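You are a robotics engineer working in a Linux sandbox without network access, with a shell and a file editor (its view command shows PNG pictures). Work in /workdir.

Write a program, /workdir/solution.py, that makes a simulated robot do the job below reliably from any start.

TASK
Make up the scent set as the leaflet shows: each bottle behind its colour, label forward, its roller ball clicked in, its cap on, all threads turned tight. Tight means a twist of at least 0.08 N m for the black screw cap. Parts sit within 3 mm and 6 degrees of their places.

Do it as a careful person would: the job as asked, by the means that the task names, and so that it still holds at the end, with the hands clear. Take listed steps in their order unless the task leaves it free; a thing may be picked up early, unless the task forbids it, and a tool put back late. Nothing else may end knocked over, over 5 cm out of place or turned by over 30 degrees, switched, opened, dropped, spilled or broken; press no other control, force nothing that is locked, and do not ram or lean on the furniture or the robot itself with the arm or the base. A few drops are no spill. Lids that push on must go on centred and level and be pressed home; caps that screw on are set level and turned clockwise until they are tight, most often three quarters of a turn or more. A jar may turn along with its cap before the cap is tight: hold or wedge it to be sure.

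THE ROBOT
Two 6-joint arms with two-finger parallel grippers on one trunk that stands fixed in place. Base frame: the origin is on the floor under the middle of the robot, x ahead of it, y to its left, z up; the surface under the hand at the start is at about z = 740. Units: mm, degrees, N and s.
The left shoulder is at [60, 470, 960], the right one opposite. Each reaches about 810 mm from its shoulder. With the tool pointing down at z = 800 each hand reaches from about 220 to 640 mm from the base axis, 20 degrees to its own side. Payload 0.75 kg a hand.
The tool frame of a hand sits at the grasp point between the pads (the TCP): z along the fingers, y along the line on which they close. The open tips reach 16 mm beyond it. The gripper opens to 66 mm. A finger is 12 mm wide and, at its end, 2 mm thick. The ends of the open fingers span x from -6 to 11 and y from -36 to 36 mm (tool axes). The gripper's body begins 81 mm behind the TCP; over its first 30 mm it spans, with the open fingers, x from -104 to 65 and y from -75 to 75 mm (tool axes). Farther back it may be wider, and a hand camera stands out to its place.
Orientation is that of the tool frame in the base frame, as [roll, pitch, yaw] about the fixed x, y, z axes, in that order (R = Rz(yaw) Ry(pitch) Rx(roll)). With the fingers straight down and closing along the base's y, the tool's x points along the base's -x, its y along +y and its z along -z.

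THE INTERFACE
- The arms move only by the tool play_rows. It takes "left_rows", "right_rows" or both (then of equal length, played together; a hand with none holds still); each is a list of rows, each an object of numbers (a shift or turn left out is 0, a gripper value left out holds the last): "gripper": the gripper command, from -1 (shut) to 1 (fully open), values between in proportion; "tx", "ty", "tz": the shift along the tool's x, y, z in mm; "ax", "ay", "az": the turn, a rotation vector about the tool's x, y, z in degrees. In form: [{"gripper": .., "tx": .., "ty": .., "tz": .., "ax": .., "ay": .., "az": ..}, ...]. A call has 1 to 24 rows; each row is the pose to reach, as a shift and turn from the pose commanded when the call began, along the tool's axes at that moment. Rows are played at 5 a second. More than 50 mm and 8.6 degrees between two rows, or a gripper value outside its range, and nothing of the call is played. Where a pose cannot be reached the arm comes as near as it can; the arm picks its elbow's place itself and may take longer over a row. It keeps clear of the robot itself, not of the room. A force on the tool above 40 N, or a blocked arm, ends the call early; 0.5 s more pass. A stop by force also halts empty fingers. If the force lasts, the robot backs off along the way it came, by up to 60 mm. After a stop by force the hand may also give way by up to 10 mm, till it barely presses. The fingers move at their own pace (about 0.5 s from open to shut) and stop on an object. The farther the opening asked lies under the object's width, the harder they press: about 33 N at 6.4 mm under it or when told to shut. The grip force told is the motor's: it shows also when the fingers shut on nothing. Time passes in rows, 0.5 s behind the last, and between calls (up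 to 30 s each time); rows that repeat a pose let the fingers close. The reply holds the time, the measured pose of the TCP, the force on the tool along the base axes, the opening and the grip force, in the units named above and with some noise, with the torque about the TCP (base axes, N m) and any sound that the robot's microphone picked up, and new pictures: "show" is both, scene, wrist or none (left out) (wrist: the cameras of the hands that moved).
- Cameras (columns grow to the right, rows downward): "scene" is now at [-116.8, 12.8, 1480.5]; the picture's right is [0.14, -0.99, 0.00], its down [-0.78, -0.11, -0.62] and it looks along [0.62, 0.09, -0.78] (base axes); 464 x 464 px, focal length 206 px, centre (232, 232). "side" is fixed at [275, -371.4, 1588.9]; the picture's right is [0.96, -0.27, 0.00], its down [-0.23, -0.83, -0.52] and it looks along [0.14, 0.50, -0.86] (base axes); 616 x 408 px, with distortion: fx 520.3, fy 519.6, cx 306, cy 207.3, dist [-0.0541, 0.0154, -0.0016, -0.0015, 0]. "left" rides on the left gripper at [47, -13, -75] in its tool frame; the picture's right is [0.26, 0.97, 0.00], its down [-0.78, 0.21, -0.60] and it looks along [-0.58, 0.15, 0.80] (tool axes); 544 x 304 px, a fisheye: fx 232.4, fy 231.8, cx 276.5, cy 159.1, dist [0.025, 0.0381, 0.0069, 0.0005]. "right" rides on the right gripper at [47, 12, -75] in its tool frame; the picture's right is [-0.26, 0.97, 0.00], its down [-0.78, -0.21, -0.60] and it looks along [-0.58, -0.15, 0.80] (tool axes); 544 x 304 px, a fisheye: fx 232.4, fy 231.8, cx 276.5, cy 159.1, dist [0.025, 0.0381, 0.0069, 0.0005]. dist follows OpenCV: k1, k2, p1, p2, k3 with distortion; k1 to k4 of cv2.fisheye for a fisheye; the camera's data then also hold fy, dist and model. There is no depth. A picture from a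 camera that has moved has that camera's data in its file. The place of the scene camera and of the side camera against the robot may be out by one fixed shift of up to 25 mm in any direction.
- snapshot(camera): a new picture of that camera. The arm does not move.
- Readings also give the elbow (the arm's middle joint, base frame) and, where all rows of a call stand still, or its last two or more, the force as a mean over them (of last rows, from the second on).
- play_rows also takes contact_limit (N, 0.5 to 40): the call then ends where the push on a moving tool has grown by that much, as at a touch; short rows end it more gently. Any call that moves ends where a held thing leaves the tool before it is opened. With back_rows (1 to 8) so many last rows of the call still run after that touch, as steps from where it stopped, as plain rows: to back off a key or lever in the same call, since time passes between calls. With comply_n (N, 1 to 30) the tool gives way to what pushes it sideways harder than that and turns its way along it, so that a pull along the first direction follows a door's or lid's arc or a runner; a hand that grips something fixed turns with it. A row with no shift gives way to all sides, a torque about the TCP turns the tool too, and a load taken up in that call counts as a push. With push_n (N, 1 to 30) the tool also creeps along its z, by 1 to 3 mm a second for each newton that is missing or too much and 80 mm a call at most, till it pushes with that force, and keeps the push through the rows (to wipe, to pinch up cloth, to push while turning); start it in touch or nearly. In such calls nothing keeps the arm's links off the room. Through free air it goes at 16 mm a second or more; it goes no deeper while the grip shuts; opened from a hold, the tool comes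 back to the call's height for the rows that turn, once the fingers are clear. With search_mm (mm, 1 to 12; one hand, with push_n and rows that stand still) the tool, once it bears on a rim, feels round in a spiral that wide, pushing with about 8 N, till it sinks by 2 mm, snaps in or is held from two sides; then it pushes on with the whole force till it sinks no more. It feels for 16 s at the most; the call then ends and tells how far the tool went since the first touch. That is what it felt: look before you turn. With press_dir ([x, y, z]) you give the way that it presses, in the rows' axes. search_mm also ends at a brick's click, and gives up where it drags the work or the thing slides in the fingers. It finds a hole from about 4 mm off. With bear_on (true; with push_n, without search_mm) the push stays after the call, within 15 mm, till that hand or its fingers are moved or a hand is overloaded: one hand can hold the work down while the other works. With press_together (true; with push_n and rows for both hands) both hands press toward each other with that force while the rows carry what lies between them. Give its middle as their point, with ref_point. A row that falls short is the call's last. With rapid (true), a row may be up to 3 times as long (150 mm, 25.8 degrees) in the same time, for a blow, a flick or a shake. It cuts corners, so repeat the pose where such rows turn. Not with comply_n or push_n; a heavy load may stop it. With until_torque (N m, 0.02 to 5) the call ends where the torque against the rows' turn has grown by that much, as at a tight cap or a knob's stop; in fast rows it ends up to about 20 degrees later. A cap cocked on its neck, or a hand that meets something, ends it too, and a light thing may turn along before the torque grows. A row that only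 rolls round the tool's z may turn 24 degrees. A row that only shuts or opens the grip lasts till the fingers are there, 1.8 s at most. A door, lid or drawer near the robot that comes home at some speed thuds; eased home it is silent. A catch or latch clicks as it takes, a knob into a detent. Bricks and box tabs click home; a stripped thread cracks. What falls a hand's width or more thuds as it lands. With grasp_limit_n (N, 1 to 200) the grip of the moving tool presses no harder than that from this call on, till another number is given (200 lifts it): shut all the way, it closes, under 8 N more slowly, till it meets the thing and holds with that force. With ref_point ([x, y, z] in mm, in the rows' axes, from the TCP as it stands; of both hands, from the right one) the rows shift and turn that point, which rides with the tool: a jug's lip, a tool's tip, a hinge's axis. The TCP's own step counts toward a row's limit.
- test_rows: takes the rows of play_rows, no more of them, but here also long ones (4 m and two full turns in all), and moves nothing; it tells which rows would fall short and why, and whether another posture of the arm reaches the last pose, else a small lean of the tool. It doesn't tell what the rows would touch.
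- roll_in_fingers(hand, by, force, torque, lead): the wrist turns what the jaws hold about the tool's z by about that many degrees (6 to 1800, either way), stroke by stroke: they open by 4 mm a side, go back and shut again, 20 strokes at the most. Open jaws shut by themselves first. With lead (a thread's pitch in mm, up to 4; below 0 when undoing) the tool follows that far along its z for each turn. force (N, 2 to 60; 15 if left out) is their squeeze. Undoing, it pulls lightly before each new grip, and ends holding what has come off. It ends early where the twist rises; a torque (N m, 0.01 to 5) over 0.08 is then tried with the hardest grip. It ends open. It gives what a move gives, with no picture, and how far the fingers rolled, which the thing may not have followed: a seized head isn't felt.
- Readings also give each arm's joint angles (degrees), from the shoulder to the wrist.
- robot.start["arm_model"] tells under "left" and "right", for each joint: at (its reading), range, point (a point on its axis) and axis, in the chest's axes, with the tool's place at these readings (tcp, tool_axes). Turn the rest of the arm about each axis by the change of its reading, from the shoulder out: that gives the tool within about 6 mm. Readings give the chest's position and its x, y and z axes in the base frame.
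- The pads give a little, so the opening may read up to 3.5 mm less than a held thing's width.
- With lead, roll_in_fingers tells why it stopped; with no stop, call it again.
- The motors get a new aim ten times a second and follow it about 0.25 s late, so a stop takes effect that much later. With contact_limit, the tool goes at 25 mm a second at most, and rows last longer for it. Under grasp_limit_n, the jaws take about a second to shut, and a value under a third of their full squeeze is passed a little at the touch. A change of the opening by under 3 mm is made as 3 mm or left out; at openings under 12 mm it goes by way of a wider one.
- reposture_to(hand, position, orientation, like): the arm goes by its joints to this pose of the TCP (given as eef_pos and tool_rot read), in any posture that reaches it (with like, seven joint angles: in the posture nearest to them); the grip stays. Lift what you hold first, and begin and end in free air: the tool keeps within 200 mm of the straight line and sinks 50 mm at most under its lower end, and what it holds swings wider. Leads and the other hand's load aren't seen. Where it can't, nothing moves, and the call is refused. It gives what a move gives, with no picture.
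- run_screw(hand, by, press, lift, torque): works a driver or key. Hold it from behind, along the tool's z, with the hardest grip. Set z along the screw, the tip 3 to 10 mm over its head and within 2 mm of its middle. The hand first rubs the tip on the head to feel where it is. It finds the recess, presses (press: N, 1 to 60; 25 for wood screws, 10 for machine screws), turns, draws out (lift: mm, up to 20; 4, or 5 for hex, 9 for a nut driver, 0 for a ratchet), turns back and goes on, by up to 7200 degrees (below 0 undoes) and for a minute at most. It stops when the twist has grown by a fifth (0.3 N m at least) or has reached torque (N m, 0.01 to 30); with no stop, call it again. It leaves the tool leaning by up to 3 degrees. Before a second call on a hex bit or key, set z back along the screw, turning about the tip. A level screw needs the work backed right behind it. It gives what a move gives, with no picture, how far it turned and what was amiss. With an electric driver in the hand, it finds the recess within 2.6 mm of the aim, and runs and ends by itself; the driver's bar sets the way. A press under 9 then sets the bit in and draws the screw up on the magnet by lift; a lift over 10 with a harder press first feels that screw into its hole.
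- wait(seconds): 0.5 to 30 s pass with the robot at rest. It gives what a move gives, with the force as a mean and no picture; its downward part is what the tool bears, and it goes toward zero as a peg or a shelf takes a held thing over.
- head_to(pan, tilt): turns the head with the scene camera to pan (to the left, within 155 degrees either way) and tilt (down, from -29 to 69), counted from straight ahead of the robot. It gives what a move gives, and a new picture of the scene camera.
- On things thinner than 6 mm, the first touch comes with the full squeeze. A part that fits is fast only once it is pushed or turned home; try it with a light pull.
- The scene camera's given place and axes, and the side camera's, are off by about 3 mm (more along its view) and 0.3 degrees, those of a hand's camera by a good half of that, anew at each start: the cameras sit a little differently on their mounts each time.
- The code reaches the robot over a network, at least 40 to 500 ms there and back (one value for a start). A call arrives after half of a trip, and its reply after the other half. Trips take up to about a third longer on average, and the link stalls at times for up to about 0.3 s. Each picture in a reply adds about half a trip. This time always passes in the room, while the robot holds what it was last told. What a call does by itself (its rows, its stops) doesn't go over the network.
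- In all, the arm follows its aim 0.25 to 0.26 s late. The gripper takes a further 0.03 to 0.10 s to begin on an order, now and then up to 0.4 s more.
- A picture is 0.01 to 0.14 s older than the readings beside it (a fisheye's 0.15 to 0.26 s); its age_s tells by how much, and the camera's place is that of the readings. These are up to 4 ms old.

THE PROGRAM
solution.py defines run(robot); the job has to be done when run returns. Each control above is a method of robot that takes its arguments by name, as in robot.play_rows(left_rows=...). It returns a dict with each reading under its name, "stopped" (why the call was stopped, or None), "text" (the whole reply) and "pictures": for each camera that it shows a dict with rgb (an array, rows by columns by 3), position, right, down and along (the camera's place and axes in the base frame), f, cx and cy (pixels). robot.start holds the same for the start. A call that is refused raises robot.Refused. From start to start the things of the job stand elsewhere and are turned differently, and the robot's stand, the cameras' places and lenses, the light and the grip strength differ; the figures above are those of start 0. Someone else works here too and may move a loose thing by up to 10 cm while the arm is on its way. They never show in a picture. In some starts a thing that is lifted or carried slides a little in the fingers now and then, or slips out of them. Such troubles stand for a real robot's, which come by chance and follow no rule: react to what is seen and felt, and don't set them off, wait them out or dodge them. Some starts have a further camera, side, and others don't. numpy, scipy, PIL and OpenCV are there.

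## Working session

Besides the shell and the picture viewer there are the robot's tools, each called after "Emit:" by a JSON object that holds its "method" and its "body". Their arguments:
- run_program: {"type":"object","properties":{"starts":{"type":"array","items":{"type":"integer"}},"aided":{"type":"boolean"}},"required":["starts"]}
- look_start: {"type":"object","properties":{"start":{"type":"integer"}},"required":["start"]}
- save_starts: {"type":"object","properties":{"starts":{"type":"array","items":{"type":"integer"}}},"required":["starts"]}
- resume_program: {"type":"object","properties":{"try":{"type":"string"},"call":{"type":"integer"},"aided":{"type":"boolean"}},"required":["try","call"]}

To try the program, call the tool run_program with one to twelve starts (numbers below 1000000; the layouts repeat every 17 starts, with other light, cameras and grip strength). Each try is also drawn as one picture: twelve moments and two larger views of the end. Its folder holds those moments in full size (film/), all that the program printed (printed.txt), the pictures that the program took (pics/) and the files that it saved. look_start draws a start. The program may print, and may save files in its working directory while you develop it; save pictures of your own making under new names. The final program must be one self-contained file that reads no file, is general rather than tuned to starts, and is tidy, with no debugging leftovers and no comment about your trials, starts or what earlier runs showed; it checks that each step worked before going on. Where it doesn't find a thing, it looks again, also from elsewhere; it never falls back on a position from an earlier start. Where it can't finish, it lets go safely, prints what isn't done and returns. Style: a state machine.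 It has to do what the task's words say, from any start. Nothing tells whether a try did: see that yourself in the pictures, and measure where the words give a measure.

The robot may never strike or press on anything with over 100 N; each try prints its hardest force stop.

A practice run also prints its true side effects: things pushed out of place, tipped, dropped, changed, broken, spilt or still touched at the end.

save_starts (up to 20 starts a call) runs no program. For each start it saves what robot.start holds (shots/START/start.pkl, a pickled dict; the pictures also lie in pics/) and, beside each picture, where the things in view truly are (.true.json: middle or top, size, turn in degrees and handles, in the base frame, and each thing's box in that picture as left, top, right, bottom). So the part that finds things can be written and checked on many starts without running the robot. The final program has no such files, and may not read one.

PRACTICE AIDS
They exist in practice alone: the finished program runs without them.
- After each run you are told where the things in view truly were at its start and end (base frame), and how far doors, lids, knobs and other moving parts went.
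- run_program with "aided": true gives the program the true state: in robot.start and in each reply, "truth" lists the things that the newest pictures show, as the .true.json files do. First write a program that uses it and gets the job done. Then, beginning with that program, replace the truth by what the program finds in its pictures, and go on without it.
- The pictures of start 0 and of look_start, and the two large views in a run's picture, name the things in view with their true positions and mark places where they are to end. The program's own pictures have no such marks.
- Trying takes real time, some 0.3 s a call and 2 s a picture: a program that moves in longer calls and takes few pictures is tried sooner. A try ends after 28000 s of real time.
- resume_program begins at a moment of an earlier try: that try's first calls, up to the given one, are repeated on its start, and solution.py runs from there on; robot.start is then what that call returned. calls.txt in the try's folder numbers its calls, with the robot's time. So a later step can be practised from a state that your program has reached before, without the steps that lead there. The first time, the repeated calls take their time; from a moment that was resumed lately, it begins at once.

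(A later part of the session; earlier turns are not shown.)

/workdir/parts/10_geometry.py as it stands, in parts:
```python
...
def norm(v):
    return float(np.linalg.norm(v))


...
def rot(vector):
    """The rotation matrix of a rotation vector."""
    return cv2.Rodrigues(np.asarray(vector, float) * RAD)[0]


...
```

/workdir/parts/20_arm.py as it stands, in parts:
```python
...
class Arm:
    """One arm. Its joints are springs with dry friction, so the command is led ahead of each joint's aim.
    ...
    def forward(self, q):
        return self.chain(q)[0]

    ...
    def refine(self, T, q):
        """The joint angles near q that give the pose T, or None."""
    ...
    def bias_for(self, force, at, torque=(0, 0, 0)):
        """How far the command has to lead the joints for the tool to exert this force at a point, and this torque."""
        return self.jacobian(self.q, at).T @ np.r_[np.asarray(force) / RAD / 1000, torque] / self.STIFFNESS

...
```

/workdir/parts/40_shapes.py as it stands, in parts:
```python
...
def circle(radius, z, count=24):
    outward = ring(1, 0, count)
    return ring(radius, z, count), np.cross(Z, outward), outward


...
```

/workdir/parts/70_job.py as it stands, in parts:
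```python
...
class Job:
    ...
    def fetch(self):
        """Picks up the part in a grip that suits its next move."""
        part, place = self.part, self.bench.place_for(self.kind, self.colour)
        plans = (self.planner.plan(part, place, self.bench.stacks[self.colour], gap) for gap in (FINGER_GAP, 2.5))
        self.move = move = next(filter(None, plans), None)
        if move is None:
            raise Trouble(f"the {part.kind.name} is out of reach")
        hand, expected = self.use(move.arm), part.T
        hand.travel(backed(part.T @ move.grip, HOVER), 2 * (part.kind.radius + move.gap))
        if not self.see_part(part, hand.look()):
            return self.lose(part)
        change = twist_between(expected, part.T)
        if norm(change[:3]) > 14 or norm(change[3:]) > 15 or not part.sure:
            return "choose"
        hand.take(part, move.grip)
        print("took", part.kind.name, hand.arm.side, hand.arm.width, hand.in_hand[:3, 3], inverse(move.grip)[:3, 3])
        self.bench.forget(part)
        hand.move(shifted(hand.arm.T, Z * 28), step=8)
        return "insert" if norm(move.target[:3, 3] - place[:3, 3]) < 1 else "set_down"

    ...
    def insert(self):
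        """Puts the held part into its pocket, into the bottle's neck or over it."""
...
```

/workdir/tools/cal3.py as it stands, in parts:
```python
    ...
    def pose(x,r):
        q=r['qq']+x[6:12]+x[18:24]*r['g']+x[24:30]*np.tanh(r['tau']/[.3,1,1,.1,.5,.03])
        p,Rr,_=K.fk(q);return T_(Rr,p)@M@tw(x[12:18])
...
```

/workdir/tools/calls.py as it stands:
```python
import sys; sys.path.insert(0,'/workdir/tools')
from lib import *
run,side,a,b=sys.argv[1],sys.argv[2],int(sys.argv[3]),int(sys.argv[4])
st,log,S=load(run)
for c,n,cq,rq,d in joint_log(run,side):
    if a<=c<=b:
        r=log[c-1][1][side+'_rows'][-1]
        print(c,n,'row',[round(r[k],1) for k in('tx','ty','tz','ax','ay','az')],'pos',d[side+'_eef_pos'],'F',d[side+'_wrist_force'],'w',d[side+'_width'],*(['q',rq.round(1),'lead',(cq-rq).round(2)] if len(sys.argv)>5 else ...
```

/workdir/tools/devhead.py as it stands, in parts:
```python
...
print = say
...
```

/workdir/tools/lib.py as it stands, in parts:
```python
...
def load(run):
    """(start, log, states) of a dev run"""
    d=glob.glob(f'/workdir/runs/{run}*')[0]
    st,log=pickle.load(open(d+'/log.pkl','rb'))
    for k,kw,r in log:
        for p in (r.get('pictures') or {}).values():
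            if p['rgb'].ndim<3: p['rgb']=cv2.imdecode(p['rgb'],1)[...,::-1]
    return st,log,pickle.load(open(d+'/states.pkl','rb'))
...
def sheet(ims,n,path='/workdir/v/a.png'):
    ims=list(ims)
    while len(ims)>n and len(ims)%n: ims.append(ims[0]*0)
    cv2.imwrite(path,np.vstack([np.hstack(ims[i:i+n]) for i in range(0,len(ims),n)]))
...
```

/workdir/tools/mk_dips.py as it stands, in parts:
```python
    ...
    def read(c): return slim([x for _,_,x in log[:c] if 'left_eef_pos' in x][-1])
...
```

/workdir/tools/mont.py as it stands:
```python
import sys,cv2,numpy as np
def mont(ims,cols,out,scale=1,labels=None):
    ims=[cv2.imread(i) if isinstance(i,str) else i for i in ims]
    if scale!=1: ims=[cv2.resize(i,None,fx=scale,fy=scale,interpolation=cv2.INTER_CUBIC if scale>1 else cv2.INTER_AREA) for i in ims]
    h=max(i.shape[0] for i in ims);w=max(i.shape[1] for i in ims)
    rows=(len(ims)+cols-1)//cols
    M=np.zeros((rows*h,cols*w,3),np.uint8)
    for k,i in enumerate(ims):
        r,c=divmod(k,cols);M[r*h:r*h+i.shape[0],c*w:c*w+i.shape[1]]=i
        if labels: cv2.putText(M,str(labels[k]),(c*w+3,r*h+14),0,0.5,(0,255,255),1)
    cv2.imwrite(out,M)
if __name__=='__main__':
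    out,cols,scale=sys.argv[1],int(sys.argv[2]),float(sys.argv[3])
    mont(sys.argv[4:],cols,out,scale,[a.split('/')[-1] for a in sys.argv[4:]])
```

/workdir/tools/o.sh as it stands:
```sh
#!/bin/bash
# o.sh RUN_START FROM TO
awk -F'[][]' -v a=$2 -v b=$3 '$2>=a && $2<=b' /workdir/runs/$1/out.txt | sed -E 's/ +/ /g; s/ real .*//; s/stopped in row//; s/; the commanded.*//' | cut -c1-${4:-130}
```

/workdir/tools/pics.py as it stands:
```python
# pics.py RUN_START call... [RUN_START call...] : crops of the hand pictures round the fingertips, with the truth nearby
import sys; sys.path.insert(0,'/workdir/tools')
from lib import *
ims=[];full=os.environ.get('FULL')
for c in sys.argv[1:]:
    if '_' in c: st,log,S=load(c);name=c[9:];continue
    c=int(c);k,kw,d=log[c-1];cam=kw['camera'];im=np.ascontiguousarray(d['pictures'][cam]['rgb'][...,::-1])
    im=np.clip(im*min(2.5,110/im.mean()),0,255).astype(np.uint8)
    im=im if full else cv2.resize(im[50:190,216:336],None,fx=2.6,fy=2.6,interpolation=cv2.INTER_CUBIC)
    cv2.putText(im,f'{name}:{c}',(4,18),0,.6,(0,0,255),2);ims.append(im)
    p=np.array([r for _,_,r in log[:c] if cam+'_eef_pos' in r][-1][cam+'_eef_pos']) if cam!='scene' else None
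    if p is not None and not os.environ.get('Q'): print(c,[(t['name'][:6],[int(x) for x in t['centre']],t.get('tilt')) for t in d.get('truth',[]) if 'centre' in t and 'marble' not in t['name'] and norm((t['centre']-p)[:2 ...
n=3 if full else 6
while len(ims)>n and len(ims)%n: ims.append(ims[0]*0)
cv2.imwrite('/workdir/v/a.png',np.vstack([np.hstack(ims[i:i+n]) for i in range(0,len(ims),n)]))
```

```bash
cd /workdir && tools/o.sh 026_start184 499 520 | cut -c1-120| head -22; echo; tools/o.sh 026_start185 360 400 | cut -c1-120| grep -v "==" | head -30; python3 - <<'EOF'
import sys; sys.path.insert(0,'/workdir/tools')
from lib import *
for run,calls in(('026_start185',(357,369,375,378)),('026_start176',(370,378))):
    st,log=pickle.load(open(f'/workdir/runs/{run}/log.pkl','rb'))
    for c in calls: print(c,[(t['name'][:6],t['centre'],t.get('tilt')) for t in log[c-1][2]['truth'] if 'centre' in t and (t['name'][:4] in('pink','marb') or 'cap' in t['name'] and t['centre'][0]<350)])
for c in range(371,375):
    k,kw,d=log[c-1];print(c,len(kw['right_rows']),kw['right_rows'][-1],d['right_eef_pos'],d['right_wrist_force'],d['right_width'],d.get('heard'))
EOF
```

```text
[503] took 23.4 [-1.27 0.17 31.59] [ 62.98 30.66 87.91 0.94 60.77 -160.63]
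[505] STOPPED play_rows  3 (right hand): the torque grew by the amount asked
[506] twist 308.58 -0.01 23.4
[507] twist 305.98 0.06 23.4
[508] twist 303.58 0.13 23.1
[509] twist 300.49 0.22 22.8
[510] twist 297.73 0.25 22.8
[514] block 0.88 [-0.81 -0.11 0.08 0. -0. -0.06]
[514] stack cap 0.96 [-0.69 0.2 1.36]
[514] == choose purple t=878
[514] == finish purple t=878
[516] Not done for the orange bottle: clicking its roller ball in, screwing its cap tight.

[360] took 23.3 [ 0.11 0.06 31.19] [ 67.13 54.69 42.89 1.4 83.23 -159.81]
[363] STOPPED play_rows  10 (right hand): the torque grew by the amount asked
[364] twist 53.29 0.15 23.1
[365] twist 51.4 0.38 23.1
[369] block 0.51 [-4.08 -0.25 0.08 0. -0. 1.1 ]
[369] stack cap 0.14 [-0.35 -0.43 1.94]
[369] Trouble in screw_cap: the cap is not screwed home
[375] block 0.51 [-2.63 -0.2 -0.11 -0. -0. 0.83]
[375] stack cap 0.03 [-0.09 0. 7.02]
[375] The cap is not where it was.
[378] block 0.84 [ 1.23 -8.77 0.23 0. -0. 0.22]
[378] stack cap 0.97 [-0.6 -0.74 0.01]
[381] block 0.85 [-0.47 -0.32 -0.19 -0. -0. -0.02]
[381] stack cap 1.0 [-1.34 -0.44 1.57]
[386] took 23.8 [ 0.47 -0.04 30.42] [ 67.79 50.78 51.05 1. 78.93 -159.61]
[388] STOPPED play_rows  3 (right hand): the torque grew by the amount asked
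[389] twist 313.27 0.03 23.8
[390] twist 311.33 0.16 23.8
[391] twist 308.72 0.3 23.8
[395] block 0.83 [ 0.26 0.11 -0.15 -0. -0. -0.05]
[395] stack cap 1.0 [-1.04 -0.19 2.18]
[398] see cap 0.88 [-0.63 -0.92 -0.51 -0. -0. 0. ]
357 [('marble', [265.0, -22.0, 757.0], 0), ('pink s', [269.0, 61.0, 787.0], 0), ('black ', [269.0, 61.0, 831.0], 0)]
369 [('marble', [261.0, -30.0, 757.0], 0), ('pink s', [263.0, 51.0, 789.0], 5), ('black ', [262.0, 48.0, 830.0], 5)]
375 [('marble', [259.0, -31.0, 757.0], 0), ('pink s', [261.0, 52.0, 787.0], 0), ('black ', [261.0, 52.0, 829.0], 0)]
378 [('marble', [259.0, -31.0, 757.0], 0), ('pink s', [261.0, 52.0, 787.0], 0), ('black ', [261.0, 52.0, 829.0], 0)]
370 [('marble', [274.0, -27.0, 757.0], 0), ('pink s', [266.0, -109.0, 787.0], 0), ('black ', [266.0, -109.0, 829.0], 0), ('black ', [266.0, -55.0, 846.0], 0)]
378 [('marble', [273.0, -26.0, 757.0], 0), ('pink s', [267.0, -109.0, 787.0], 0), ('black ', [267.0, -109.0, 829.0], 0), ('black ', [218.0, -653.0, 13.0], 90)]
371 4 {'tx': -0.2239, 'ty': -2.7163, 'tz': 4.1466, 'ax': 0.4259, 'ay': 0.1104, 'az': -0.0621} [266.0, -55.0, 858.9] [-0.8, -1.0, -0.8] 23.5 None
372 4 {'tx': -0.4576, 'ty': 2.0566, 'tz': 0.2951, 'ax': -0.3509, 'ay': 0.0791, 'az': -0.21} [265.5, -54.3, 859.0] [3.1, 3.4, -0.8] 23.5 None
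373 5 {'tx': 11.236, 'ty': 2.9581, 'tz': 15.2799, 'ax': -1.3707, 'ay': 1.4734, 'az': 1.0192} [265.6, -56.0, 850.3] [-3.6, -4.5, 7.1] 14.3 thud
374 2 {'tx': -5.3719, 'ty': -3.1812, 'tz': -8.6678, 'ax': 0.8906, 'ay': -1.0466, 'az': -0.3683} [265.8, -55.6, 850.6] [1.2, 3.1, -2.0] 14.3 thud
```

```bash
cd /workdir && python3 tools/calls.py 026_start185 right 360 372 q | cut -c1-230; python3 tools/pics.py 026_start185 357 369 375 026_start176 363 367 370 >/dev/null; ls runs/026_start179 runs/026_start179/film | head -30 | tr '\n' ' '
```

```text
360 2 row [2.3, 0.8, -9.4, 0.2, 0.9, 0.0] pos [272.6, 57.0, 848.0] F [7.0, 15.8, -0.3] w 23.3 q [  67.    54.5   42.9    2.9   85.  -160.5] lead [ 0.13  2.23  3.9   0.33 -0.83  0.09]
361 2 row [-1.8, 1.7, 12.6, -0.4, -1.0, 0.1] pos [272.8, 57.1, 847.8] F [7.6, 18.9, 10.4] w 23.3 q [  67.    54.2   43.5    2.8   84.4 -160.4] lead [ 0.08  3.45  3.99  0.42 -0.78 -0.07]
362 24 row [0.0, 0.0, 0.0, -0.0, 0.0, -168.2] pos [272.4, 56.4, 845.9] F [-6.2, -13.1, 2.7] w 23.1 q [67.1 54.3 43.7  2.8 84.4 31.2] lead [ 0.05  3.34  3.83  0.48 -0.75  0.14]
363 17 row [0.0, 0.0, 0.0, 0.0, -0.0, 127.9] pos [272.6, 57.5, 845.2] F [8.3, 17.7, 3.1] w 23.1 q [ 67.1  54.5  43.3   2.7  84.4 104.7] lead [0. 0. 0. 0. 0. 0.]
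364 2 row [0.0, 0.0, 0.0, 0.0, -0.0, 3.0] pos [272.4, 57.5, 846.2] F [-7.0, -18.9, 0.4] w 23.1 q [ 67.1  54.7  42.9   2.7  84.8 106. ] lead [-0.02 -0.12  0.42 -0.   -0.45  1.67]
365 2 row [-0.0, -0.0, 0.0, 0.0, -0.0, 3.0] pos [272.1, 57.7, 846.1] F [-2.1, -6.1, 0.6] w 23.1 q [ 67.2  54.7  42.9   2.6  84.8 107.9] lead [-0.09 -0.12  0.4   0.11 -0.41  2.77]
366 2 row [-6.2, -18.0, 42.8, 5.2, -1.6, -2.6] pos [271.8, 55.7, 840.8] F [3.6, 6.2, 21.3] w 23.3 q [ 67.1  53.9  45.5   2.7  82.7 107.4] lead [0.18 2.89 2.01 0.23 0.73 0.51]
367 2 row [-1.4, -1.8, 5.4, -0.3, 0.2, -0.3] pos [269.5, 50.6, 830.4] F [8.9, 20.3, 21.4] w 37.8 q [ 67.1  53.7  47.8   2.8  81.4 107.3] lead [ 0.12  2.23  2.24  0.23 -0.1   0.15]
368 5 row [-2.2, -4.5, -41.7, 0.1, 0.0, 0.0] pos [265.3, 36.6, 840.2] F [-5.3, -10.3, -3.1] w 37.8 q [ 66.8  53.2  47.1   3.1  86.8 107.1] lead [ 0.11  0.02  0.01 -0.12  0.26  0.46]
370 5 row [-2.7, -7.1, -8.6, 4.0, -1.0, -0.1] pos [266.0, 29.4, 855.2] F [-8.5, -21.5, 0.2] w 37.6 q [ 66.4  54.7  41.8   3.1  94.3 107.3] lead [ 0.29  0.81 -0.4   0.15  0.33  0.16]
371 2 row [-0.1, -8.3, -23.4, 0.3, -0.2, -0.1] pos [266.7, 23.0, 864.4] F [2.9, 2.0, -6.3] w 37.6 q [ 66.1  54.7  40.2   3.   97.8 107.5] lead [ 0.72 -0.85 -0.35  0.24  0.34  0.1 ]
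372 24 row [7.0, 5.9, -5.6, -2.8, -2.6, -108.0] pos [257.5, 36.3, 869.1] F [6.5, 17.5, -1.6] w 37.4 q [67.6 53.7 40.8  3.  95.   0.1] lead [-0.13 -0.96 -0.03 -0.11  0.03  0.05]
runs/026_start179: calls.txt film film.png log.pkl out.txt pics printed.txt solution.py states.pkl  runs/026_start179/film: 00_0s.png 01_36s.png 02_106s.png 03_157s.png 04_258s.png 05_406s.png 06_629s.png 07_824s.png 08_1016s.png 09_1199s.png 10_1480s.png 11_1747s.png 
```

View /workdir/v/a.png

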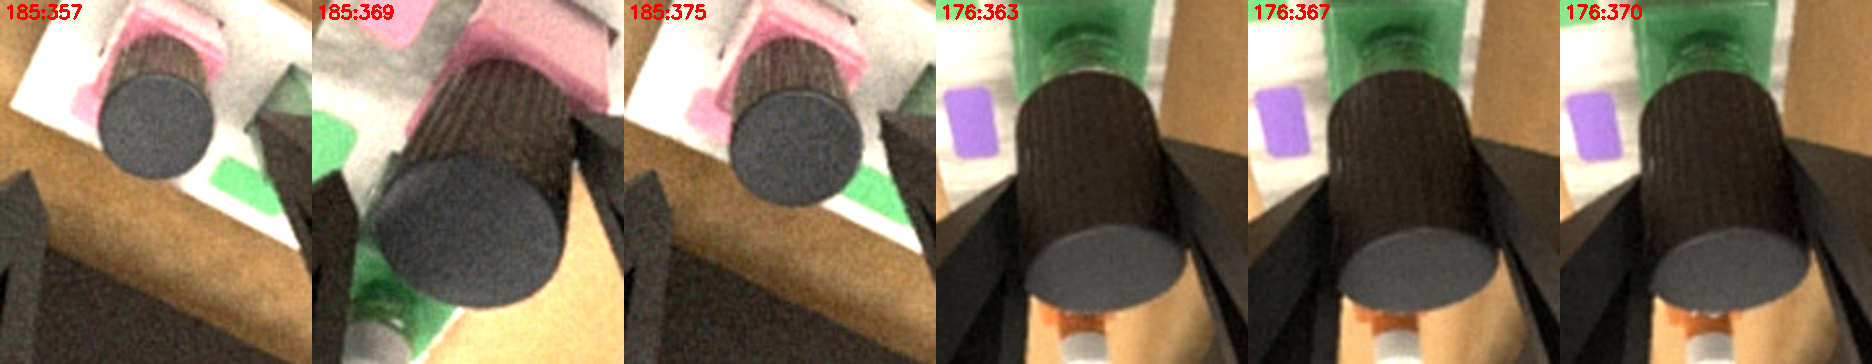

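```bash
cd /workdir && python3 tools/calls.py 026_start185 right 333 359 q | sed 's/row.*pos/pos/' | cut -c1-200; python3 - <<'EOF'
import pickle
st,log=pickle.load(open('/workdir/runs/026_start185/log.pkl','rb'))
for c in (340,341,354,355): print(c,log[c-1][2]['text'][:260].replace('\n',' | '))
EOF
```

```text
333 4 pos [272.7, 56.8, 852.7] F [-4.4, -12.2, 1.8] w 37.6 q [  67.1   53.7   43.4    2.6   84.8 -160.7] lead [ 0.35  3.49  3.31  0.37 -0.51  0.08]
334 2 pos [271.1, 56.4, 850.3] F [-2.1, -3.8, -0.2] w 23.5 q [  67.3   54.    43.3    2.5   85.1 -160.5] lead [-0.03  2.13  3.83  0.48 -0.87 -0.14]
335 2 pos [271.3, 56.7, 850.3] F [-8.1, -20.2, 3.2] w 23.5 q [  67.3   54.4   42.6    2.5   85.7 -160.5] lead [ 0.12  3.3   4.49  0.46 -1.21 -0.01]
336 24 pos [272.0, 56.7, 848.4] F [8.3, 18.1, 9.4] w 23.5 q [67.2 54.3 43.1  2.4 85.  30.8] lead [ 0.17  3.39  3.95  0.5  -0.55  0.56]
337 17 pos [271.8, 56.0, 847.5] F [-1.5, -5.3, 2.8] w 23.3 q [ 67.2  54.3  43.3   2.4  85.  159. ] lead [ 0.16  3.38  3.79  0.56 -0.56  0.34]
338 2 pos [272.1, 56.2, 847.4] F [5.9, 15.9, 1.1] w 23.3 q [ 67.2  54.3  43.3   2.4  84.9 159. ] lead [ 0.15  2.45  3.68  0.39 -0.5  -0.04]
339 2 pos [272.1, 56.1, 847.9] F [6.4, 16.5, 1.6] w 37.4 q [ 67.2  54.3  43.3   2.4  85.  159. ] lead [ 0.12  2.49  3.71  0.43 -0.67  0.02]
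340 5 pos [272.9, 55.3, 890.6] F [0.2, 1.8, -7.0] w 37.4 q [ 67.1  53.6  36.5   2.3  92.9 159.1] lead [-0.07  1.3   3.38  0.5  -0.66  0.12]
341 15 pos [273.5, 56.2, 895.1] F [9.4, 22.4, -0.1] w 37.4 q [  67.    53.2   36.3    2.6   92.9 -160.5] lead [ 0.04  1.63  3.6   0.27 -0.69 -0.05]
342 2 pos [271.6, 57.4, 894.8] F [-9.5, -22.3, -2.0] w 37.4 q [  67.2   53.4   36.     2.6   93.  -160.5] lead [ 0.21  3.55  2.86  0.62 -0.31 -0.01]
344 3 pos [272.2, 55.2, 867.8] F [3.6, 8.5, 2.0] w 37.4 q [  67.    53.6   40.7    2.8   88.5 -160.7] lead [-0.05  3.32  2.64  0.43  0.12  0.03]
345 4 pos [272.3, 55.6, 876.1] F [0.4, 0.1, -6.3] w 37.4 q [  67.    52.9   40.6    2.9   88.8 -160.6] lead [ 0.12  1.43  3.2   0.38 -0.77 -0.05]
346 4 pos [273.1, 58.0, 853.2] F [1.0, 0.4, 3.6] w 37.4 q [  67.1   54.5   41.9    2.7   85.9 -160.6] lead [ 0.34  3.21  4.22  0.25 -1.08 -0.1 ]
347 4 pos [272.5, 56.9, 848.9] F [-10.6, -23.0, -0.9] w 37.4 q [  67.1   55.    41.7    2.7   86.2 -160.5] lead [ 0.1   3.05  3.66  0.45 -0.66 -0.02]
348 2 pos [272.7, 57.4, 851.8] F [-7.3, -18.6, -3.3] w 23.8 q [  67.1   55.1   41.     2.7   86.8 -160.5] lead [ 0.14  2.2   4.1   0.38 -1.26 -0.  ]
349 2 pos [273.1, 57.7, 849.1] F [-10.7, -24.8, -0.2] w 23.8 q [  67.1   55.9   39.9    2.7   87.5 -160.6] lead [ 0.18  2.72  4.47  0.34 -1.3   0.15]
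350 24 pos [273.7, 58.2, 848.2] F [5.6, 10.5, 3.5] w 23.8 q [67.1 55.9 40.2  2.6 87.  31.2] lead [ 0.17  2.79  4.16  0.46 -0.79  0.34]
351 17 pos [273.9, 58.1, 847.4] F [5.5, 12.0, 2.2] w 23.8 q [ 67.   56.1  39.8   2.6  87.3 159.1] lead [ 0.19  2.52  4.54  0.47 -1.07  0.38]
352 2 pos [274.2, 58.8, 850.4] F [-6.9, -17.6, -3.3] w 23.8 q [ 67.   56.3  38.9   2.6  88.  159.3] lead [ 0.15  2.11  4.3   0.37 -1.36 -0.2 ]
353 2 pos [274.7, 59.7, 855.6] F [-7.4, -20.3, -2.8] w 37.8 q [ 67.   56.1  38.3   2.6  88.5 159.3] lead [ 0.16  2.49  4.    0.37 -1.13  0.03]
354 5 pos [276.5, 61.8, 901.6] F [-9.7, -23.6, -2.6] w 37.8 q [ 67.   57.9  26.1   2.6  99.  159.3] lead [-0.05  1.95  5.87  0.37 -2.01  0.21]
355 15 pos [277.4, 62.5, 900.5] F [5.2, 12.1, 4.0] w 37.8 q [  66.9   58.4   25.2    2.5   99.3 -160.3] lead [-0.04  1.36  6.81  0.51 -2.34 -0.16]
356 2 pos [274.4, 57.7, 894.6] F [13.0, 30.4, 1.9] w 37.8 q [  66.8   53.    36.8    3.1   92.  -160.3] lead [-0.08  1.72  3.42  0.42 -0.53 -0.16]
358 3 pos [273.6, 57.0, 875.5] F [1.1, -0.7, 3.7] w 37.8 q [  66.9   53.9   38.7    3.1   89.9 -160.6] lead [ 0.34  2.83  4.84  0.22 -1.54  0.03]
359 5 pos [272.6, 57.7, 850.1] F [1.6, 4.9, 4.0] w 37.8 q [  67.    54.6   42.3    2.9   85.5 -160.4] lead [ 0.27  2.81  4.98  0.46 -1.57  0.1 ]
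340 time: 726.6 | left_eef_pos: [318.9, 431.7, 989.4] | left_tool_rot: [-175.2, -2.2, -176.3] | left_wrist_force: [8.7, -0.3, 0.5] | left_wrist_torque: [0.06, 0.08, -0.03] | left_width: 66.0 | left_grasp_force: 0.1 | left_joint angles: [4.5, -15.7, 0.0, 120.5, 5.2, 76.8, 7.0] | l
341 time: 730.6 | left_eef_pos: [318.9, 431.7, 989.4] | left_tool_rot: [-175.2, -2.2, -176.3] | left_wrist_force: [8.5, -1.9, 1.9] | left_wrist_torque: [0.07, 0.07, -0.02] | left_width: 66.0 | left_grasp_force: 0.0 | left_joint angles: [4.5, -15.7, 0.0, 120.5, 5.2, 76.8, 7.0] | l
354 time: 756.7 | left_eef_pos: [318.9, 431.7, 989.4] | left_tool_rot: [-175.2, -2.2, -176.3] | left_wrist_force: [8.1, -1.5, 1.3] | left_wrist_torque: [0.05, 0.07, 0.02] | left_width: 66.0 | left_grasp_force: 0.0 | left_joint angles: [4.5, -15.7, 0.0, 120.5, 5.2, 76.8, 7.0] | le
355 time: 760.6 | left_eef_pos: [318.8, 431.7, 989.4] | left_tool_rot: [-175.2, -2.2, -176.3] | left_wrist_force: [9.1, -0.7, 0.6] | left_wrist_torque: [0.06, 0.09, -0.01] | left_width: 66.0 | left_grasp_force: 0.1 | left_joint angles: [4.5, -15.7, 0.0, 120.5, 5.2, 76.8, 7.0] | l
```

```bash
cd /workdir && cat > tools/drift.py <<'EOF'
import sys; sys.path.insert(0,'/workdir/tools')
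from lib import *
ims=[]
for run in sys.argv[1:]:
    st,log=pickle.load(open(f'/workdir/runs/{run}/log.pkl','rb'));side='right'
    arm=Arm(types.SimpleNamespace(start=st),side);C=arm.forward(arm.reading);im=np.full((200,1500,3),255,np.uint8);im[100]=0;im[[50,150]]=220;last=None
    for i,(k,kw,d) in enumerate(log):
        if side+'_rows' not in kw or 'refused' in d: continue
        r=kw[side+'_rows'][-1];C=C@pose([r.get(x,0) for x in('tx','ty','tz')],rot([r.get(x,0) for x in('ax','ay','az')]));arm.read(d)
        if d['stopped'] or 'out of reach' in d['text']: C=arm.forward(arm.reading);im[:,min(2*i,1499)]=(200,200,200)
        cq=arm.refine(C,arm.reading)
        if cq is None: continue
        lead=arm.bias_for(-np.array(d[side+'_wrist_force']),arm.p,-np.array(d[side+'_wrist_torque']))
        e=cq-arm.reading-lead
        for j,col in((0,(0,0,0)),(1,(0,0,255)),(2,(0,160,0)),(4,(255,0,0))): cv2.circle(im,(2*i,int(100-25*e[j])),1,col,-1)
        cv2.circle(im,(2*i,int(200-arm.reading[2])),0,(255,0,255),-1)
    cv2.putText(im,run,(4,18),0,.6,(0,0,0),1);ims.append(im)
sheet(ims,1)
EOF
python3 tools/drift.py 026_start185 026_start170 026_start173 026_start180
```

```text
(no output)
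```

View /workdir/v/a.png

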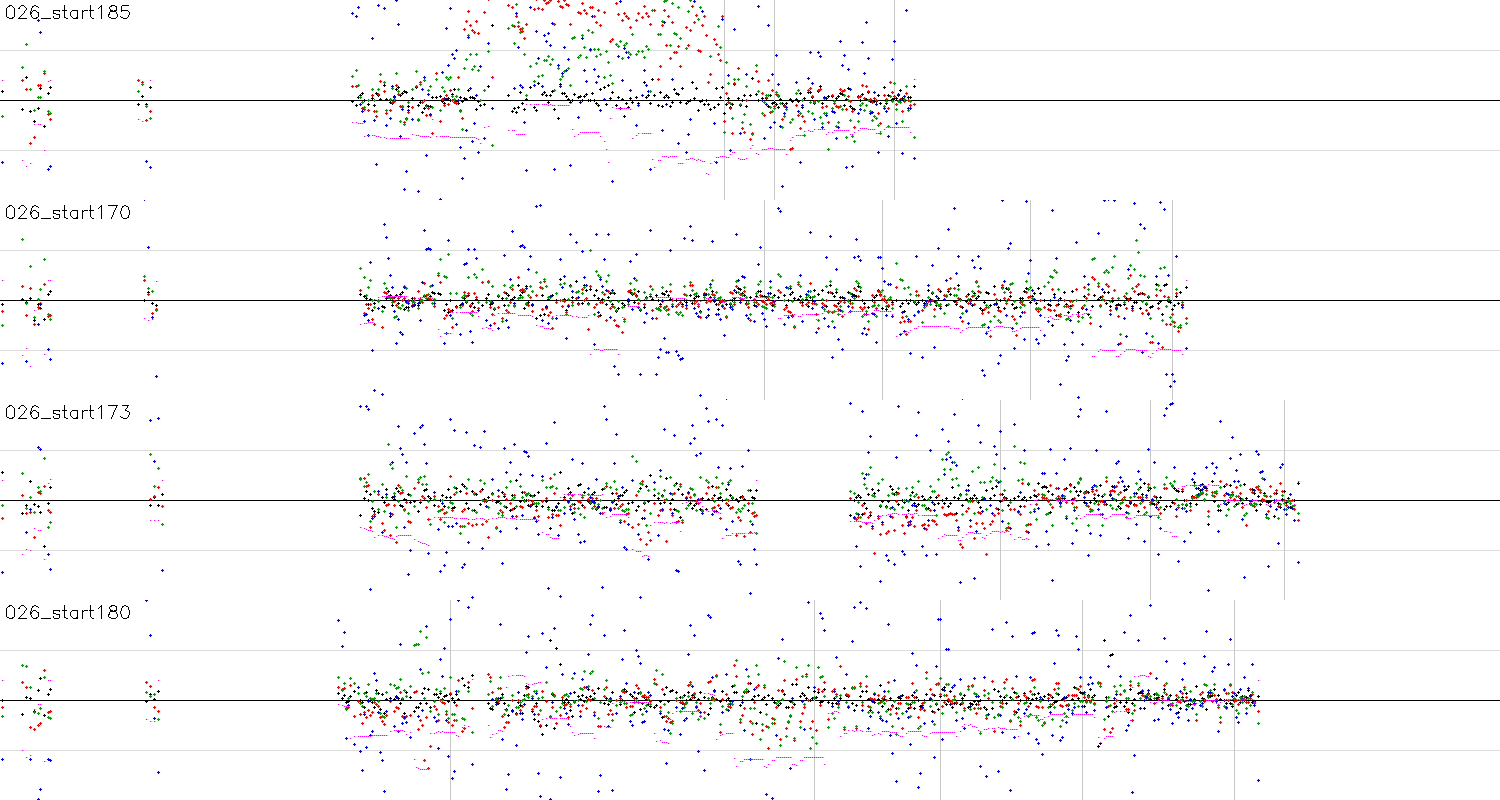

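```bash
cd /workdir && python3 tools/calls.py 026_start185 right 226 242 q | sed 's/row.*pos/pos/;s/ q \[[^]]*\]//' | cut -c1-160; python3 tools/calls.py 026_start180 right 221 230 q | sed 's/row.*pos/pos/;s/ q \[[^]]*\]//' | cut -c1-160; python3 - <<'EOF'
import pickle
st,log=pickle.load(open('/workdir/runs/026_start185/log.pkl','rb'))
for c in range(228,240):
    t=[l for l in log[c-1][2]['text'].split('\n') if not l.startswith(('left_','right_','chest','head','time'))]
    if t: print(c,t)
EOF
```

```text
226 5 pos [274.7, 4.1, 853.2] F [-5.5, -12.6, 6.3] w 14.3 lead [ 0.06  0.83  0.35  0.29 -0.34  0.06]
227 2 pos [274.8, 4.4, 853.1] F [-2.5, -4.8, 8.0] w 14.3 lead [ 0.08  0.74  0.22  0.13 -0.41  0.11]
228 2 pos [275.0, 4.6, 853.0] F [-2.6, -3.8, 14.3] w 14.3 lead [ 0.09  1.5   0.58  0.08 -0.42  0.12]
229 2 pos [275.5, 5.1, 851.5] F [-1.8, -4.5, 19.5] w 14.3 lead [ 0.04  2.07  1.03  0.22 -0.32 -0.06]
230 2 pos [275.6, 6.0, 847.1] F [1.5, 2.0, 11.8] w 14.5 lead [ 0.04  2.41  1.34  0.08  0.15 -0.01]
231 2 pos [275.7, 4.8, 842.8] F [3.9, 8.7, 23.2] w 14.3 lead [ 0.08  2.68  1.75  0.12 -0.02  0.  ]
232 2 pos [276.2, 5.3, 842.3] F [7.1, 14.7, 30.8] w 14.3 lead [0.06 3.48 1.98 0.19 0.25 0.07]
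233 2 pos [276.8, 6.7, 842.6] F [4.7, 10.8, 7.6] w 14.3 lead [ 0.01  4.02  2.54  0.26  0.28 -0.09]
234 2 pos [276.8, 6.9, 842.5] F [2.8, 6.1, 12.0] w 14.3 lead [ 0.    4.8   2.87  0.23  0.27 -0.  ]
235 2 pos [276.8, 6.8, 842.4] F [-4.0, -7.0, 17.4] w 14.3 lead [0.01 5.56 3.23 0.2  0.15 0.  ]
236 2 pos [276.9, 6.9, 842.4] F [1.0, 2.6, 26.5] w 14.3 lead [ 0.01  6.28  3.69  0.16 -0.02  0.01]
237 2 pos [277.1, 7.1, 842.3] F [4.2, 9.5, 32.6] w 14.3 lead [ 0.02  7.04  4.05  0.13 -0.04  0.02]
238 2 pos [277.2, 7.1, 842.2] F [3.4, 7.5, 37.2] w 14.3 lead [ 0.03  7.46  4.3   0.12 -0.13  0.12]
239 4 pos [284.0, 20.0, 874.2] F [1.1, 0.0, -6.5] w 14.3 lead [ 0.08  2.35  1.42  0.32  0.55 -0.01]
240 2 pos [289.2, 30.8, 907.6] F [4.5, 9.2, -3.1] w 28.4 lead [ 0.06  2.31  1.49  0.23  0.32 -0.01]
241 6 pos [288.9, 29.6, 996.4] F [0.9, 0.6, -7.7] w 28.4 lead [ 0.11  3.3  -0.53  0.14  1.65 -0.14]
221 2 pos [278.7, 16.8, 840.6] F [-3.1, -5.5, 5.9] w 14.8 lead [ 0.01  0.56  0.28  0.39 -0.18 -0.12]
222 2 pos [279.6, 16.7, 840.5] F [-1.9, -4.6, 12.2] w 14.8 lead [ 0.08  1.38  0.54  0.38  0.08 -0.17]
223 2 pos [279.6, 16.3, 840.3] F [-4.1, -8.9, 18.7] w 14.8 lead [ 0.09  2.03  1.11  0.31 -0.22 -0.08]
224 2 pos [279.7, 16.4, 840.2] F [1.4, 3.2, 26.3] w 14.8 lead [ 0.09  2.74  1.58  0.22 -0.25 -0.07]
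225 2 pos [279.7, 16.5, 840.1] F [2.9, 5.7, 33.0] w 14.8 lead [ 0.05  3.45  2.07  0.22 -0.33 -0.15]
226 2 pos [279.1, 16.5, 840.7] F [-5.8, -11.8, 0.2] w 14.8 lead [0. 0. 0. 0. 0. 0.]
227 2 pos [279.0, 16.6, 840.9] F [5.2, 11.1, 0.4] w 14.4 lead [ 0.1  -0.73  0.28  0.05 -0.21 -0.  ]
228 2 pos [278.1, 17.8, 841.5] F [5.1, 10.9, -0.7] w 28.5 lead [-0.06 -0.64  0.18  0.16  0.08 -0.1 ]
229 5 pos [278.4, 17.3, 889.2] F [-0.7, 0.5, -6.4] w 28.5 lead [-0.16 -0.96 -1.18  0.14  0.82  0.06]
230 2 pos [279.9, 18.1, 889.9] F [-5.1, -11.7, 0.4] w 28.5 lead [ 0.12  0.61 -0.48 -0.05  0.31  0.1 ]
228 ["right joints allow a turn about the tool's z of: [170.0, -170.0]"]
229 ["right joints allow a turn about the tool's z of: [170.0, -170.0]"]
230 ["right joints allow a turn about the tool's z of: [170.0, -170.0]"]
231 ["right joints allow a turn about the tool's z of: [170.0, -170.0]"]
232 ["right joints allow a turn about the tool's z of: [170.0, -170.0]"]
233 ["right joints allow a turn about the tool's z of: [170.0, -170.0]"]
234 ["right joints allow a turn about the tool's z of: [170.0, -170.0]"]
235 ["right joints allow a turn about the tool's z of: [170.0, -170.0]"]
236 ["right joints allow a turn about the tool's z of: [170.0, -170.0]"]
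237 ["right joints allow a turn about the tool's z of: [170.0, -170.0]"]
238 ["right joints allow a turn about the tool's z of: [170.0, -170.0]"]
239 ["right joints allow a turn about the tool's z of: [170.0, -170.0]"]
```

```bash
cd /workdir && python3 - <<'EOF'
import pickle
st,log=pickle.load(open('/workdir/runs/026_start179/log.pkl','rb'))
def show(tr): print([(t['name'][:6],[int(x) for x in t['centre']],t.get('tilt'),t.get('yaw')) for t in tr if 'centre' in t and ('bottle' in t['name'] or 'marble' in t['name'] or t.get('tilt',0)>40)])
show(st['truth'])
for c in (31,33,36,44,46,48,50,52,54,62):
    if 'truth' in log[c-1][2]: print(c,end=' ');show(log[c-1][2]['truth'])
EOF
grep -n "HEARD" runs/026_start179/out.txt | head; FULL=1 Q=1 python3 tools/pics.py 026_start179 31 36 44 46 48 62
```

```text
[('marble', [422, 7, 769], 1, -5.0), ('pink s', [381, 345, 790], 0, -91.0), ('green ', [478, 280, 790], 0, -79.0), ('purple', [389, 271, 790], 0, -75.0), ('orange', [469, 370, 790], 0, -116.0), ('black ', [383, -155, 765], 90, -171.0)]
31 [('marble', [422, 7, 769], 1, -5.0), ('pink s', [381, 345, 790], 0, -91.0), ('green ', [478, 280, 790], 0, -79.0), ('purple', [389, 271, 790], 0, -75.0), ('orange', [469, 370, 790], 0, -116.0), ('black ', [383, -155, 765], 90, -171.0)]
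33 [('marble', [422, 7, 769], 1, -5.0), ('pink s', [381, 345, 790], 0, -91.0), ('green ', [478, 280, 790], 0, -79.0), ('purple', [389, 271, 790], 0, -75.0), ('orange', [469, 370, 790], 0, -116.0), ('black ', [383, -155, 765], 90, -171.0)]
36 [('marble', [422, 7, 769], 1, -5.0), ('pink s', [381, 345, 790], 0, -91.0), ('green ', [478, 280, 790], 0, -79.0), ('purple', [389, 271, 790], 0, -75.0), ('orange', [469, 370, 790], 0, -116.0), ('black ', [383, -155, 765], 90, -171.0)]
44 [('marble', [402, 6, 769], 1, 6.0), ('pink s', [381, 345, 790], 0, -91.0), ('green ', [478, 280, 790], 0, -79.0), ('purple', [389, 271, 790], 0, -75.0), ('orange', [469, 370, 790], 0, -116.0), ('black ', [152, -212, 753], 90, -165.0)]
46 [('marble', [393, 9, 768], 1, 16.0), ('pink s', [381, 345, 790], 0, -91.0), ('green ', [478, 280, 790], 0, -79.0), ('purple', [389, 271, 790], 0, -75.0), ('orange', [469, 370, 790], 0, -116.0), ('black ', [24, -330, 13], 90, -21.0)]
48 [('marble', [377, 10, 768], 1, 25.0), ('pink s', [381, 345, 790], 0, -91.0), ('green ', [478, 280, 790], 0, -79.0), ('purple', [389, 271, 790], 0, -75.0), ('orange', [469, 370, 790], 0, -116.0), ('black ', [24, -330, 13], 90, -21.0)]
50 [('marble', [359, 9, 768], 2, 35.0), ('pink s', [381, 345, 790], 0, -91.0), ('green ', [478, 280, 790], 0, -79.0), ('purple', [389, 271, 790], 0, -75.0), ('orange', [469, 370, 790], 0, -116.0), ('black ', [24, -330, 13], 90, -21.0)]
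52 [('marble', [335, 7, 766], 5, 48.0), ('pink s', [381, 345, 790], 0, -91.0), ('green ', [478, 280, 790], 0, -79.0), ('purple', [389, 271, 790], 0, -75.0), ('orange', [469, 370, 790], 0, -116.0), ('black ', [24, -330, 13], 90, -21.0)]
54 [('marble', [315, 0, 765], 4, 59.0), ('pink s', [381, 345, 790], 0, -91.0), ('green ', [478, 280, 790], 0, -79.0), ('purple', [389, 271, 790], 0, -75.0), ('orange', [469, 370, 790], 0, -116.0), ('black ', [24, -330, 13], 90, -21.0)]
62 [('marble', [274, -10, 757], 0, 80.0), ('pink s', [381, 345, 790], 0, -91.0), ('green ', [478, 280, 790], 0, -79.0), ('purple', [389, 271, 790], 0, -75.0), ('orange', [469, 370, 790], 0, -116.0), ('black ', [24, -330, 13], 90, -21.0)]
31:[45] HEARD thud, thud
```

View /workdir/v/a.png

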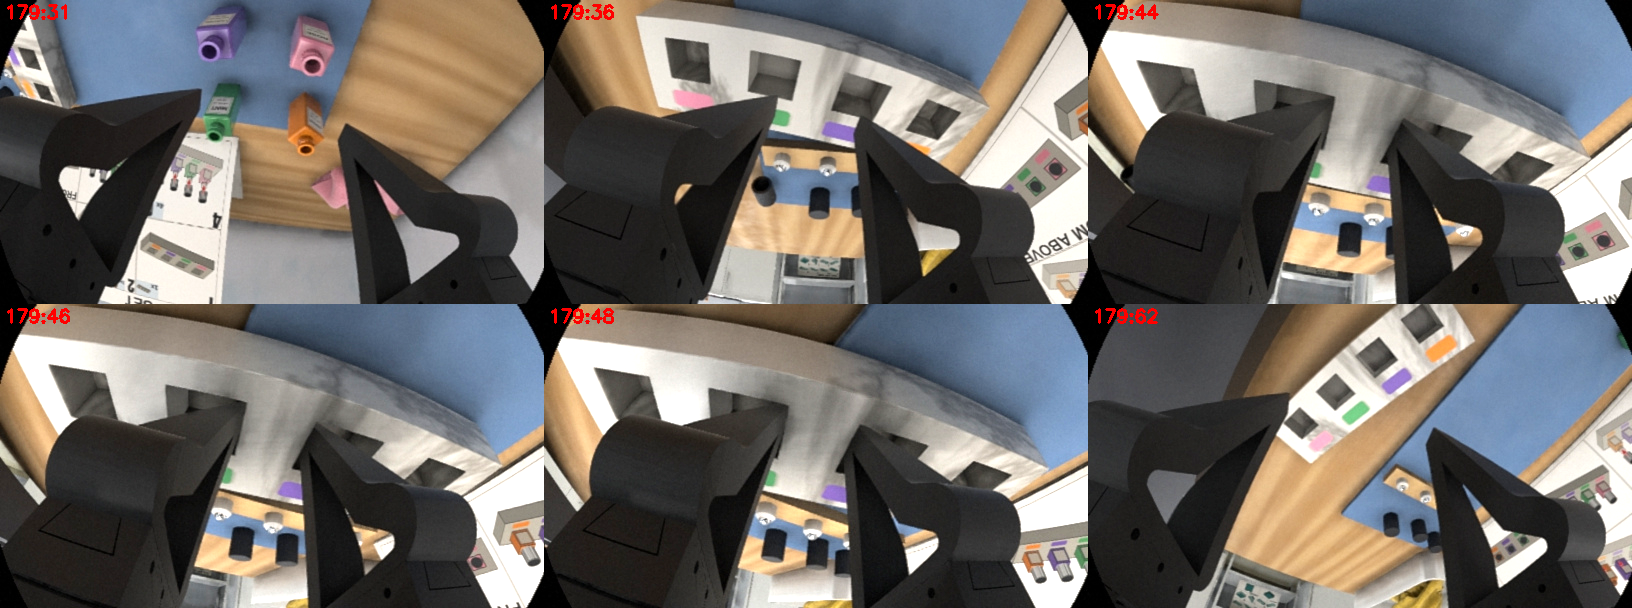

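```bash
cd /workdir && python3 tools/calls.py 026_start179 left 37 45 q | sed 's/row.*pos/pos/;s/ q \[.*//' | cut -c1-160; python3 - <<'EOF'
import pickle,glob,numpy as np
for d in sorted(glob.glob('/workdir/runs/026_*')):
    st,log=pickle.load(open(d+'/log.pkl','rb'));S=pickle.load(open(d+'/states.pkl','rb'))
    if d.endswith('179'): print(sorted({t['name'] for t in st['truth']}))
    end=min([s[0] for s in S if s[1] in('fetch','examine','find')]+[len(log)]);known=[t for t in st['truth'] if 'centre' in t];out=[]
    for c,(k,kw,r) in enumerate(log[:end+5]):
        for t in r.get('truth',[]):
            if 'centre' in t and 'marble' not in t['name'] and not any(o['name']==t['name'] and np.linalg.norm(np.subtract(o['centre'],t['centre']))<1.5 for o in known):
                known.append(t);out.append((c+1,t['name'][:8],[int(x) for x in t['centre']],t.get('tilt')))
    print(d[-3:],[(t['name'][:6],[int(x) for x in t['centre']]) for t in st['truth'] if t.get('tilt',0)>45 or 'board' in t['name']],out[:7])
EOF
```

```text
37 4 pos [420.9, 15.0, 806.9] F [-4.3, 5.0, 3.1] w 37.0
38 4 pos [423.7, 10.4, 787.7] F [-5.4, 7.6, 4.2] w 37.0
39 2 pos [422.6, 9.8, 787.2] F [5.2, -6.4, -0.6] w 37.0
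40 4 pos [422.3, 11.0, 786.9] F [1.6, -2.3, 0.7] w 37.0
41 2 pos [420.1, 9.6, 786.9] F [6.0, -6.2, 1.7] w 37.0
42 2 pos [420.4, 9.7, 786.9] F [-1.1, 2.0, 0.0] w 25.4
43 4 pos [399.3, 9.0, 786.3] F [16.5, -12.5, 0.0] w 25.7
45 4 pos [388.7, 11.9, 785.8] F [14.8, -11.4, 0.1] w 25.7
170 [('blue w', [470, 76, 752])] [(3, 'towel', [640, 516, 766], None), (3, 'white wa', [705, -374, 775], 0)]
172 [('blue w', [540, 43, 752])] [(3, 'towel', [711, 482, 766], None), (6, 'scent se', [759, 9, 873], 0), (19, 'yellow t', [770, -418, 778], None), (19, 'white wa', [774, -408, 775], 0)]
173 [('blue w', [494, 133, 752])] [(3, 'towel', [661, 575, 766], None), (6, 'scent se', [709, 114, 873], 0), (19, 'yellow t', [729, -325, 778], None), (19, 'white wa', [733, -315, 775], 0)]
174 [('black ', [407, -158, 765]), ('black ', [472, -178, 766]), ('blue w', [468, 95, 752])] [(3, 'towel', [607, 546, 766], None), (6, 'scent se', [697, 131, 873], 0), (19, 'yellow t', [731, -348, 778], None), (19, 'white wa', [734, -337, 775], 0)]
176 [('black ', [431, -153, 765]), ('black ', [484, -159, 765]), ('blue w', [479, 118, 752])] [(3, 'towel', [610, 571, 766], None), (6, 'scent se', [706, 162, 873], 0), (19, 'yellow t', [749, -321, 778], None), (19, 'white wa', [752, -310, 775], 0), (40, 'black sc', [434, -154, 766], 90), (40, 'black sc', [486, -156, 766], 90)]
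177 [('blue w', [539, 118, 752])] [(6, 'scent se', [763, 165, 873], 0), (19, 'yellow t', [776, -339, 778], None), (19, 'white wa', [779, -329, 775], 0), (28, 'towel', [704, 560, 766], None)]
['black screw cap', 'blue work board', 'green scent bottle', 'marble tester block', 'orange scent bottle', 'pink scent bottle', 'purple scent bottle', 'roller ball', 'scent set leaflet']
179 [('black ', [383, -155, 765]), ('blue w', [451, 101, 752])] [(3, 'towel', [586, 553, 766], None), (19, 'yellow t', [718, -340, 778], None), (19, 'white wa', [721, -329, 775], 0), (44, 'black sc', [152, -212, 753], 90), (46, 'black sc', [24, -330, 13], 90), (99, 'pink sce', [383, 421, 760], 106), (99, 'purple s', [373, 301, 767], 90)]
180 [('black ', [520, -205, 765]), ('blue w', [502, 53, 752])] [(3, 'white wa', [700, -415, 775], 0), (3, 'towel', [706, 478, 766], None), (41, 'black sc', [517, -206, 765], 90)]
181 [('blue w', [487, -2, 752])] [(3, 'yellow t', [663, -486, 778], None), (3, 'white wa', [668, -477, 775], 0), (3, 'towel', [707, 415, 766], None)]
183 [('black ', [463, -189, 765]), ('blue w', [464, 77, 752])] [(3, 'towel', [612, 525, 766], None), (3, 'yellow t', [718, -371, 778], None), (28, 'white wa', [721, -361, 775], 0), (45, 'black sc', [460, -190, 766], 90)]
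184 [('roller', [394, -84, 761]), ('blue w', [473, 66, 752])] [(3, 'towel', [655, 501, 766], None), (3, 'yellow t', [691, -400, 778], None), (3, 'white wa', [695, -390, 775], 0)]
185 [('black ', [586, -134, 765]), ('blue w', [466, 131, 752])] [(3, 'towel', [596, 584, 766], None), (19, 'yellow t', [738, -307, 778], None), (19, 'white wa', [741, -296, 775], 0)]
```

```bash
cd /workdir && tools/o.sh 026_start179 76 125 | cut -c1-150 | grep -v "choose\|match\|] block [2356]" | head -40; python3 tools/calls.py 026_start179 left 53 59 q | sed 's/row.*pos/pos/' | cut -c1-190; python3 - <<'EOF'
import pickle
st,log=pickle.load(open('/workdir/runs/026_start179/log.pkl','rb'))
print([l for l in log[56][2]['text'].split('\n') if not l.startswith(('left_','right_','chest','head','time'))])
EOF
```

```text
[80] drag 2 3 [265.06 -25.91 88.23] 773.85 19.67 4.04 0.96 [-1.09 0.3 2.66]
[85] block 1 [ 2.04 0.11 0.36 -5.02 -2.12 -2.18] [267.27 -26.45 773.65]
[92] block 4 [-0.96 0.11 -0.28 1.5 1.08 -0.63] [266.71 -26.34 773.77]
[96] == fetch pink t=188
[99] see pink bottle 0.15 [ 6.78 0.95 0.03 -0. -0. 5.94]
[99] The pink bottle is not where it was.
[99] == find pink t=197
[120] found pink bottle [391.89 425.54 753.91] 90 [0. 0. 0. 0.]
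[120] == examine pink t=258
[122] see pink bottle 0.54 [-6.51 -3.67 1.46 0.18 0.06 -3.79]
[122] The pink bottle is not where it was.
[122] == find pink t=261
53 5 pos [303.9, -1.0, 777.8] F [1.1, 15.7, 8.6] w 25.9 q [ 66.1  41.2  84.8 -13.9  41.8  43. ] lead [ 2.69  0.44 -0.23  1.47 -0.21  2.5 ]
55 4 pos [283.9, -12.3, 776.7] F [-0.6, 15.2, 4.7] w 25.7 q [ 69.3  42.5  82.4 -16.   45.1  55.8] lead [ 2.02  0.24  0.09  1.23 -0.5   2.31]
57 4 pos [266.7, -16.0, 769.6] F [0.7, 14.3, -0.1] w 25.4 q [ 71.8  44.6  79.7 -17.   49.5  70.3] lead [ 2.77  0.32 -1.21  0.44  0.99  4.66]
58 2 pos [266.7, -16.0, 769.6] F [3.2, 6.8, 0.8] w 25.4 q [ 71.8  44.6  79.7 -17.   49.5  70.3] lead [ 2.82  0.01 -0.88  0.57  0.89  4.46]
59 2 pos [265.2, -18.3, 771.0] F [2.5, 6.8, -1.7] w 39.7 q [ 72.   44.5  79.6 -17.   49.4  70.5] lead [ 2.61  0.09 -0.73  0.49  1.01  4.26]
["left hand out of reach, approached as far as the arm can: row 3 (row 3: the arm would meet the robot's body; short by 4.0 mm and 3.0 degrees)", "left joints allow a turn about the tool's z of: [40.0, -40.0]"]
```

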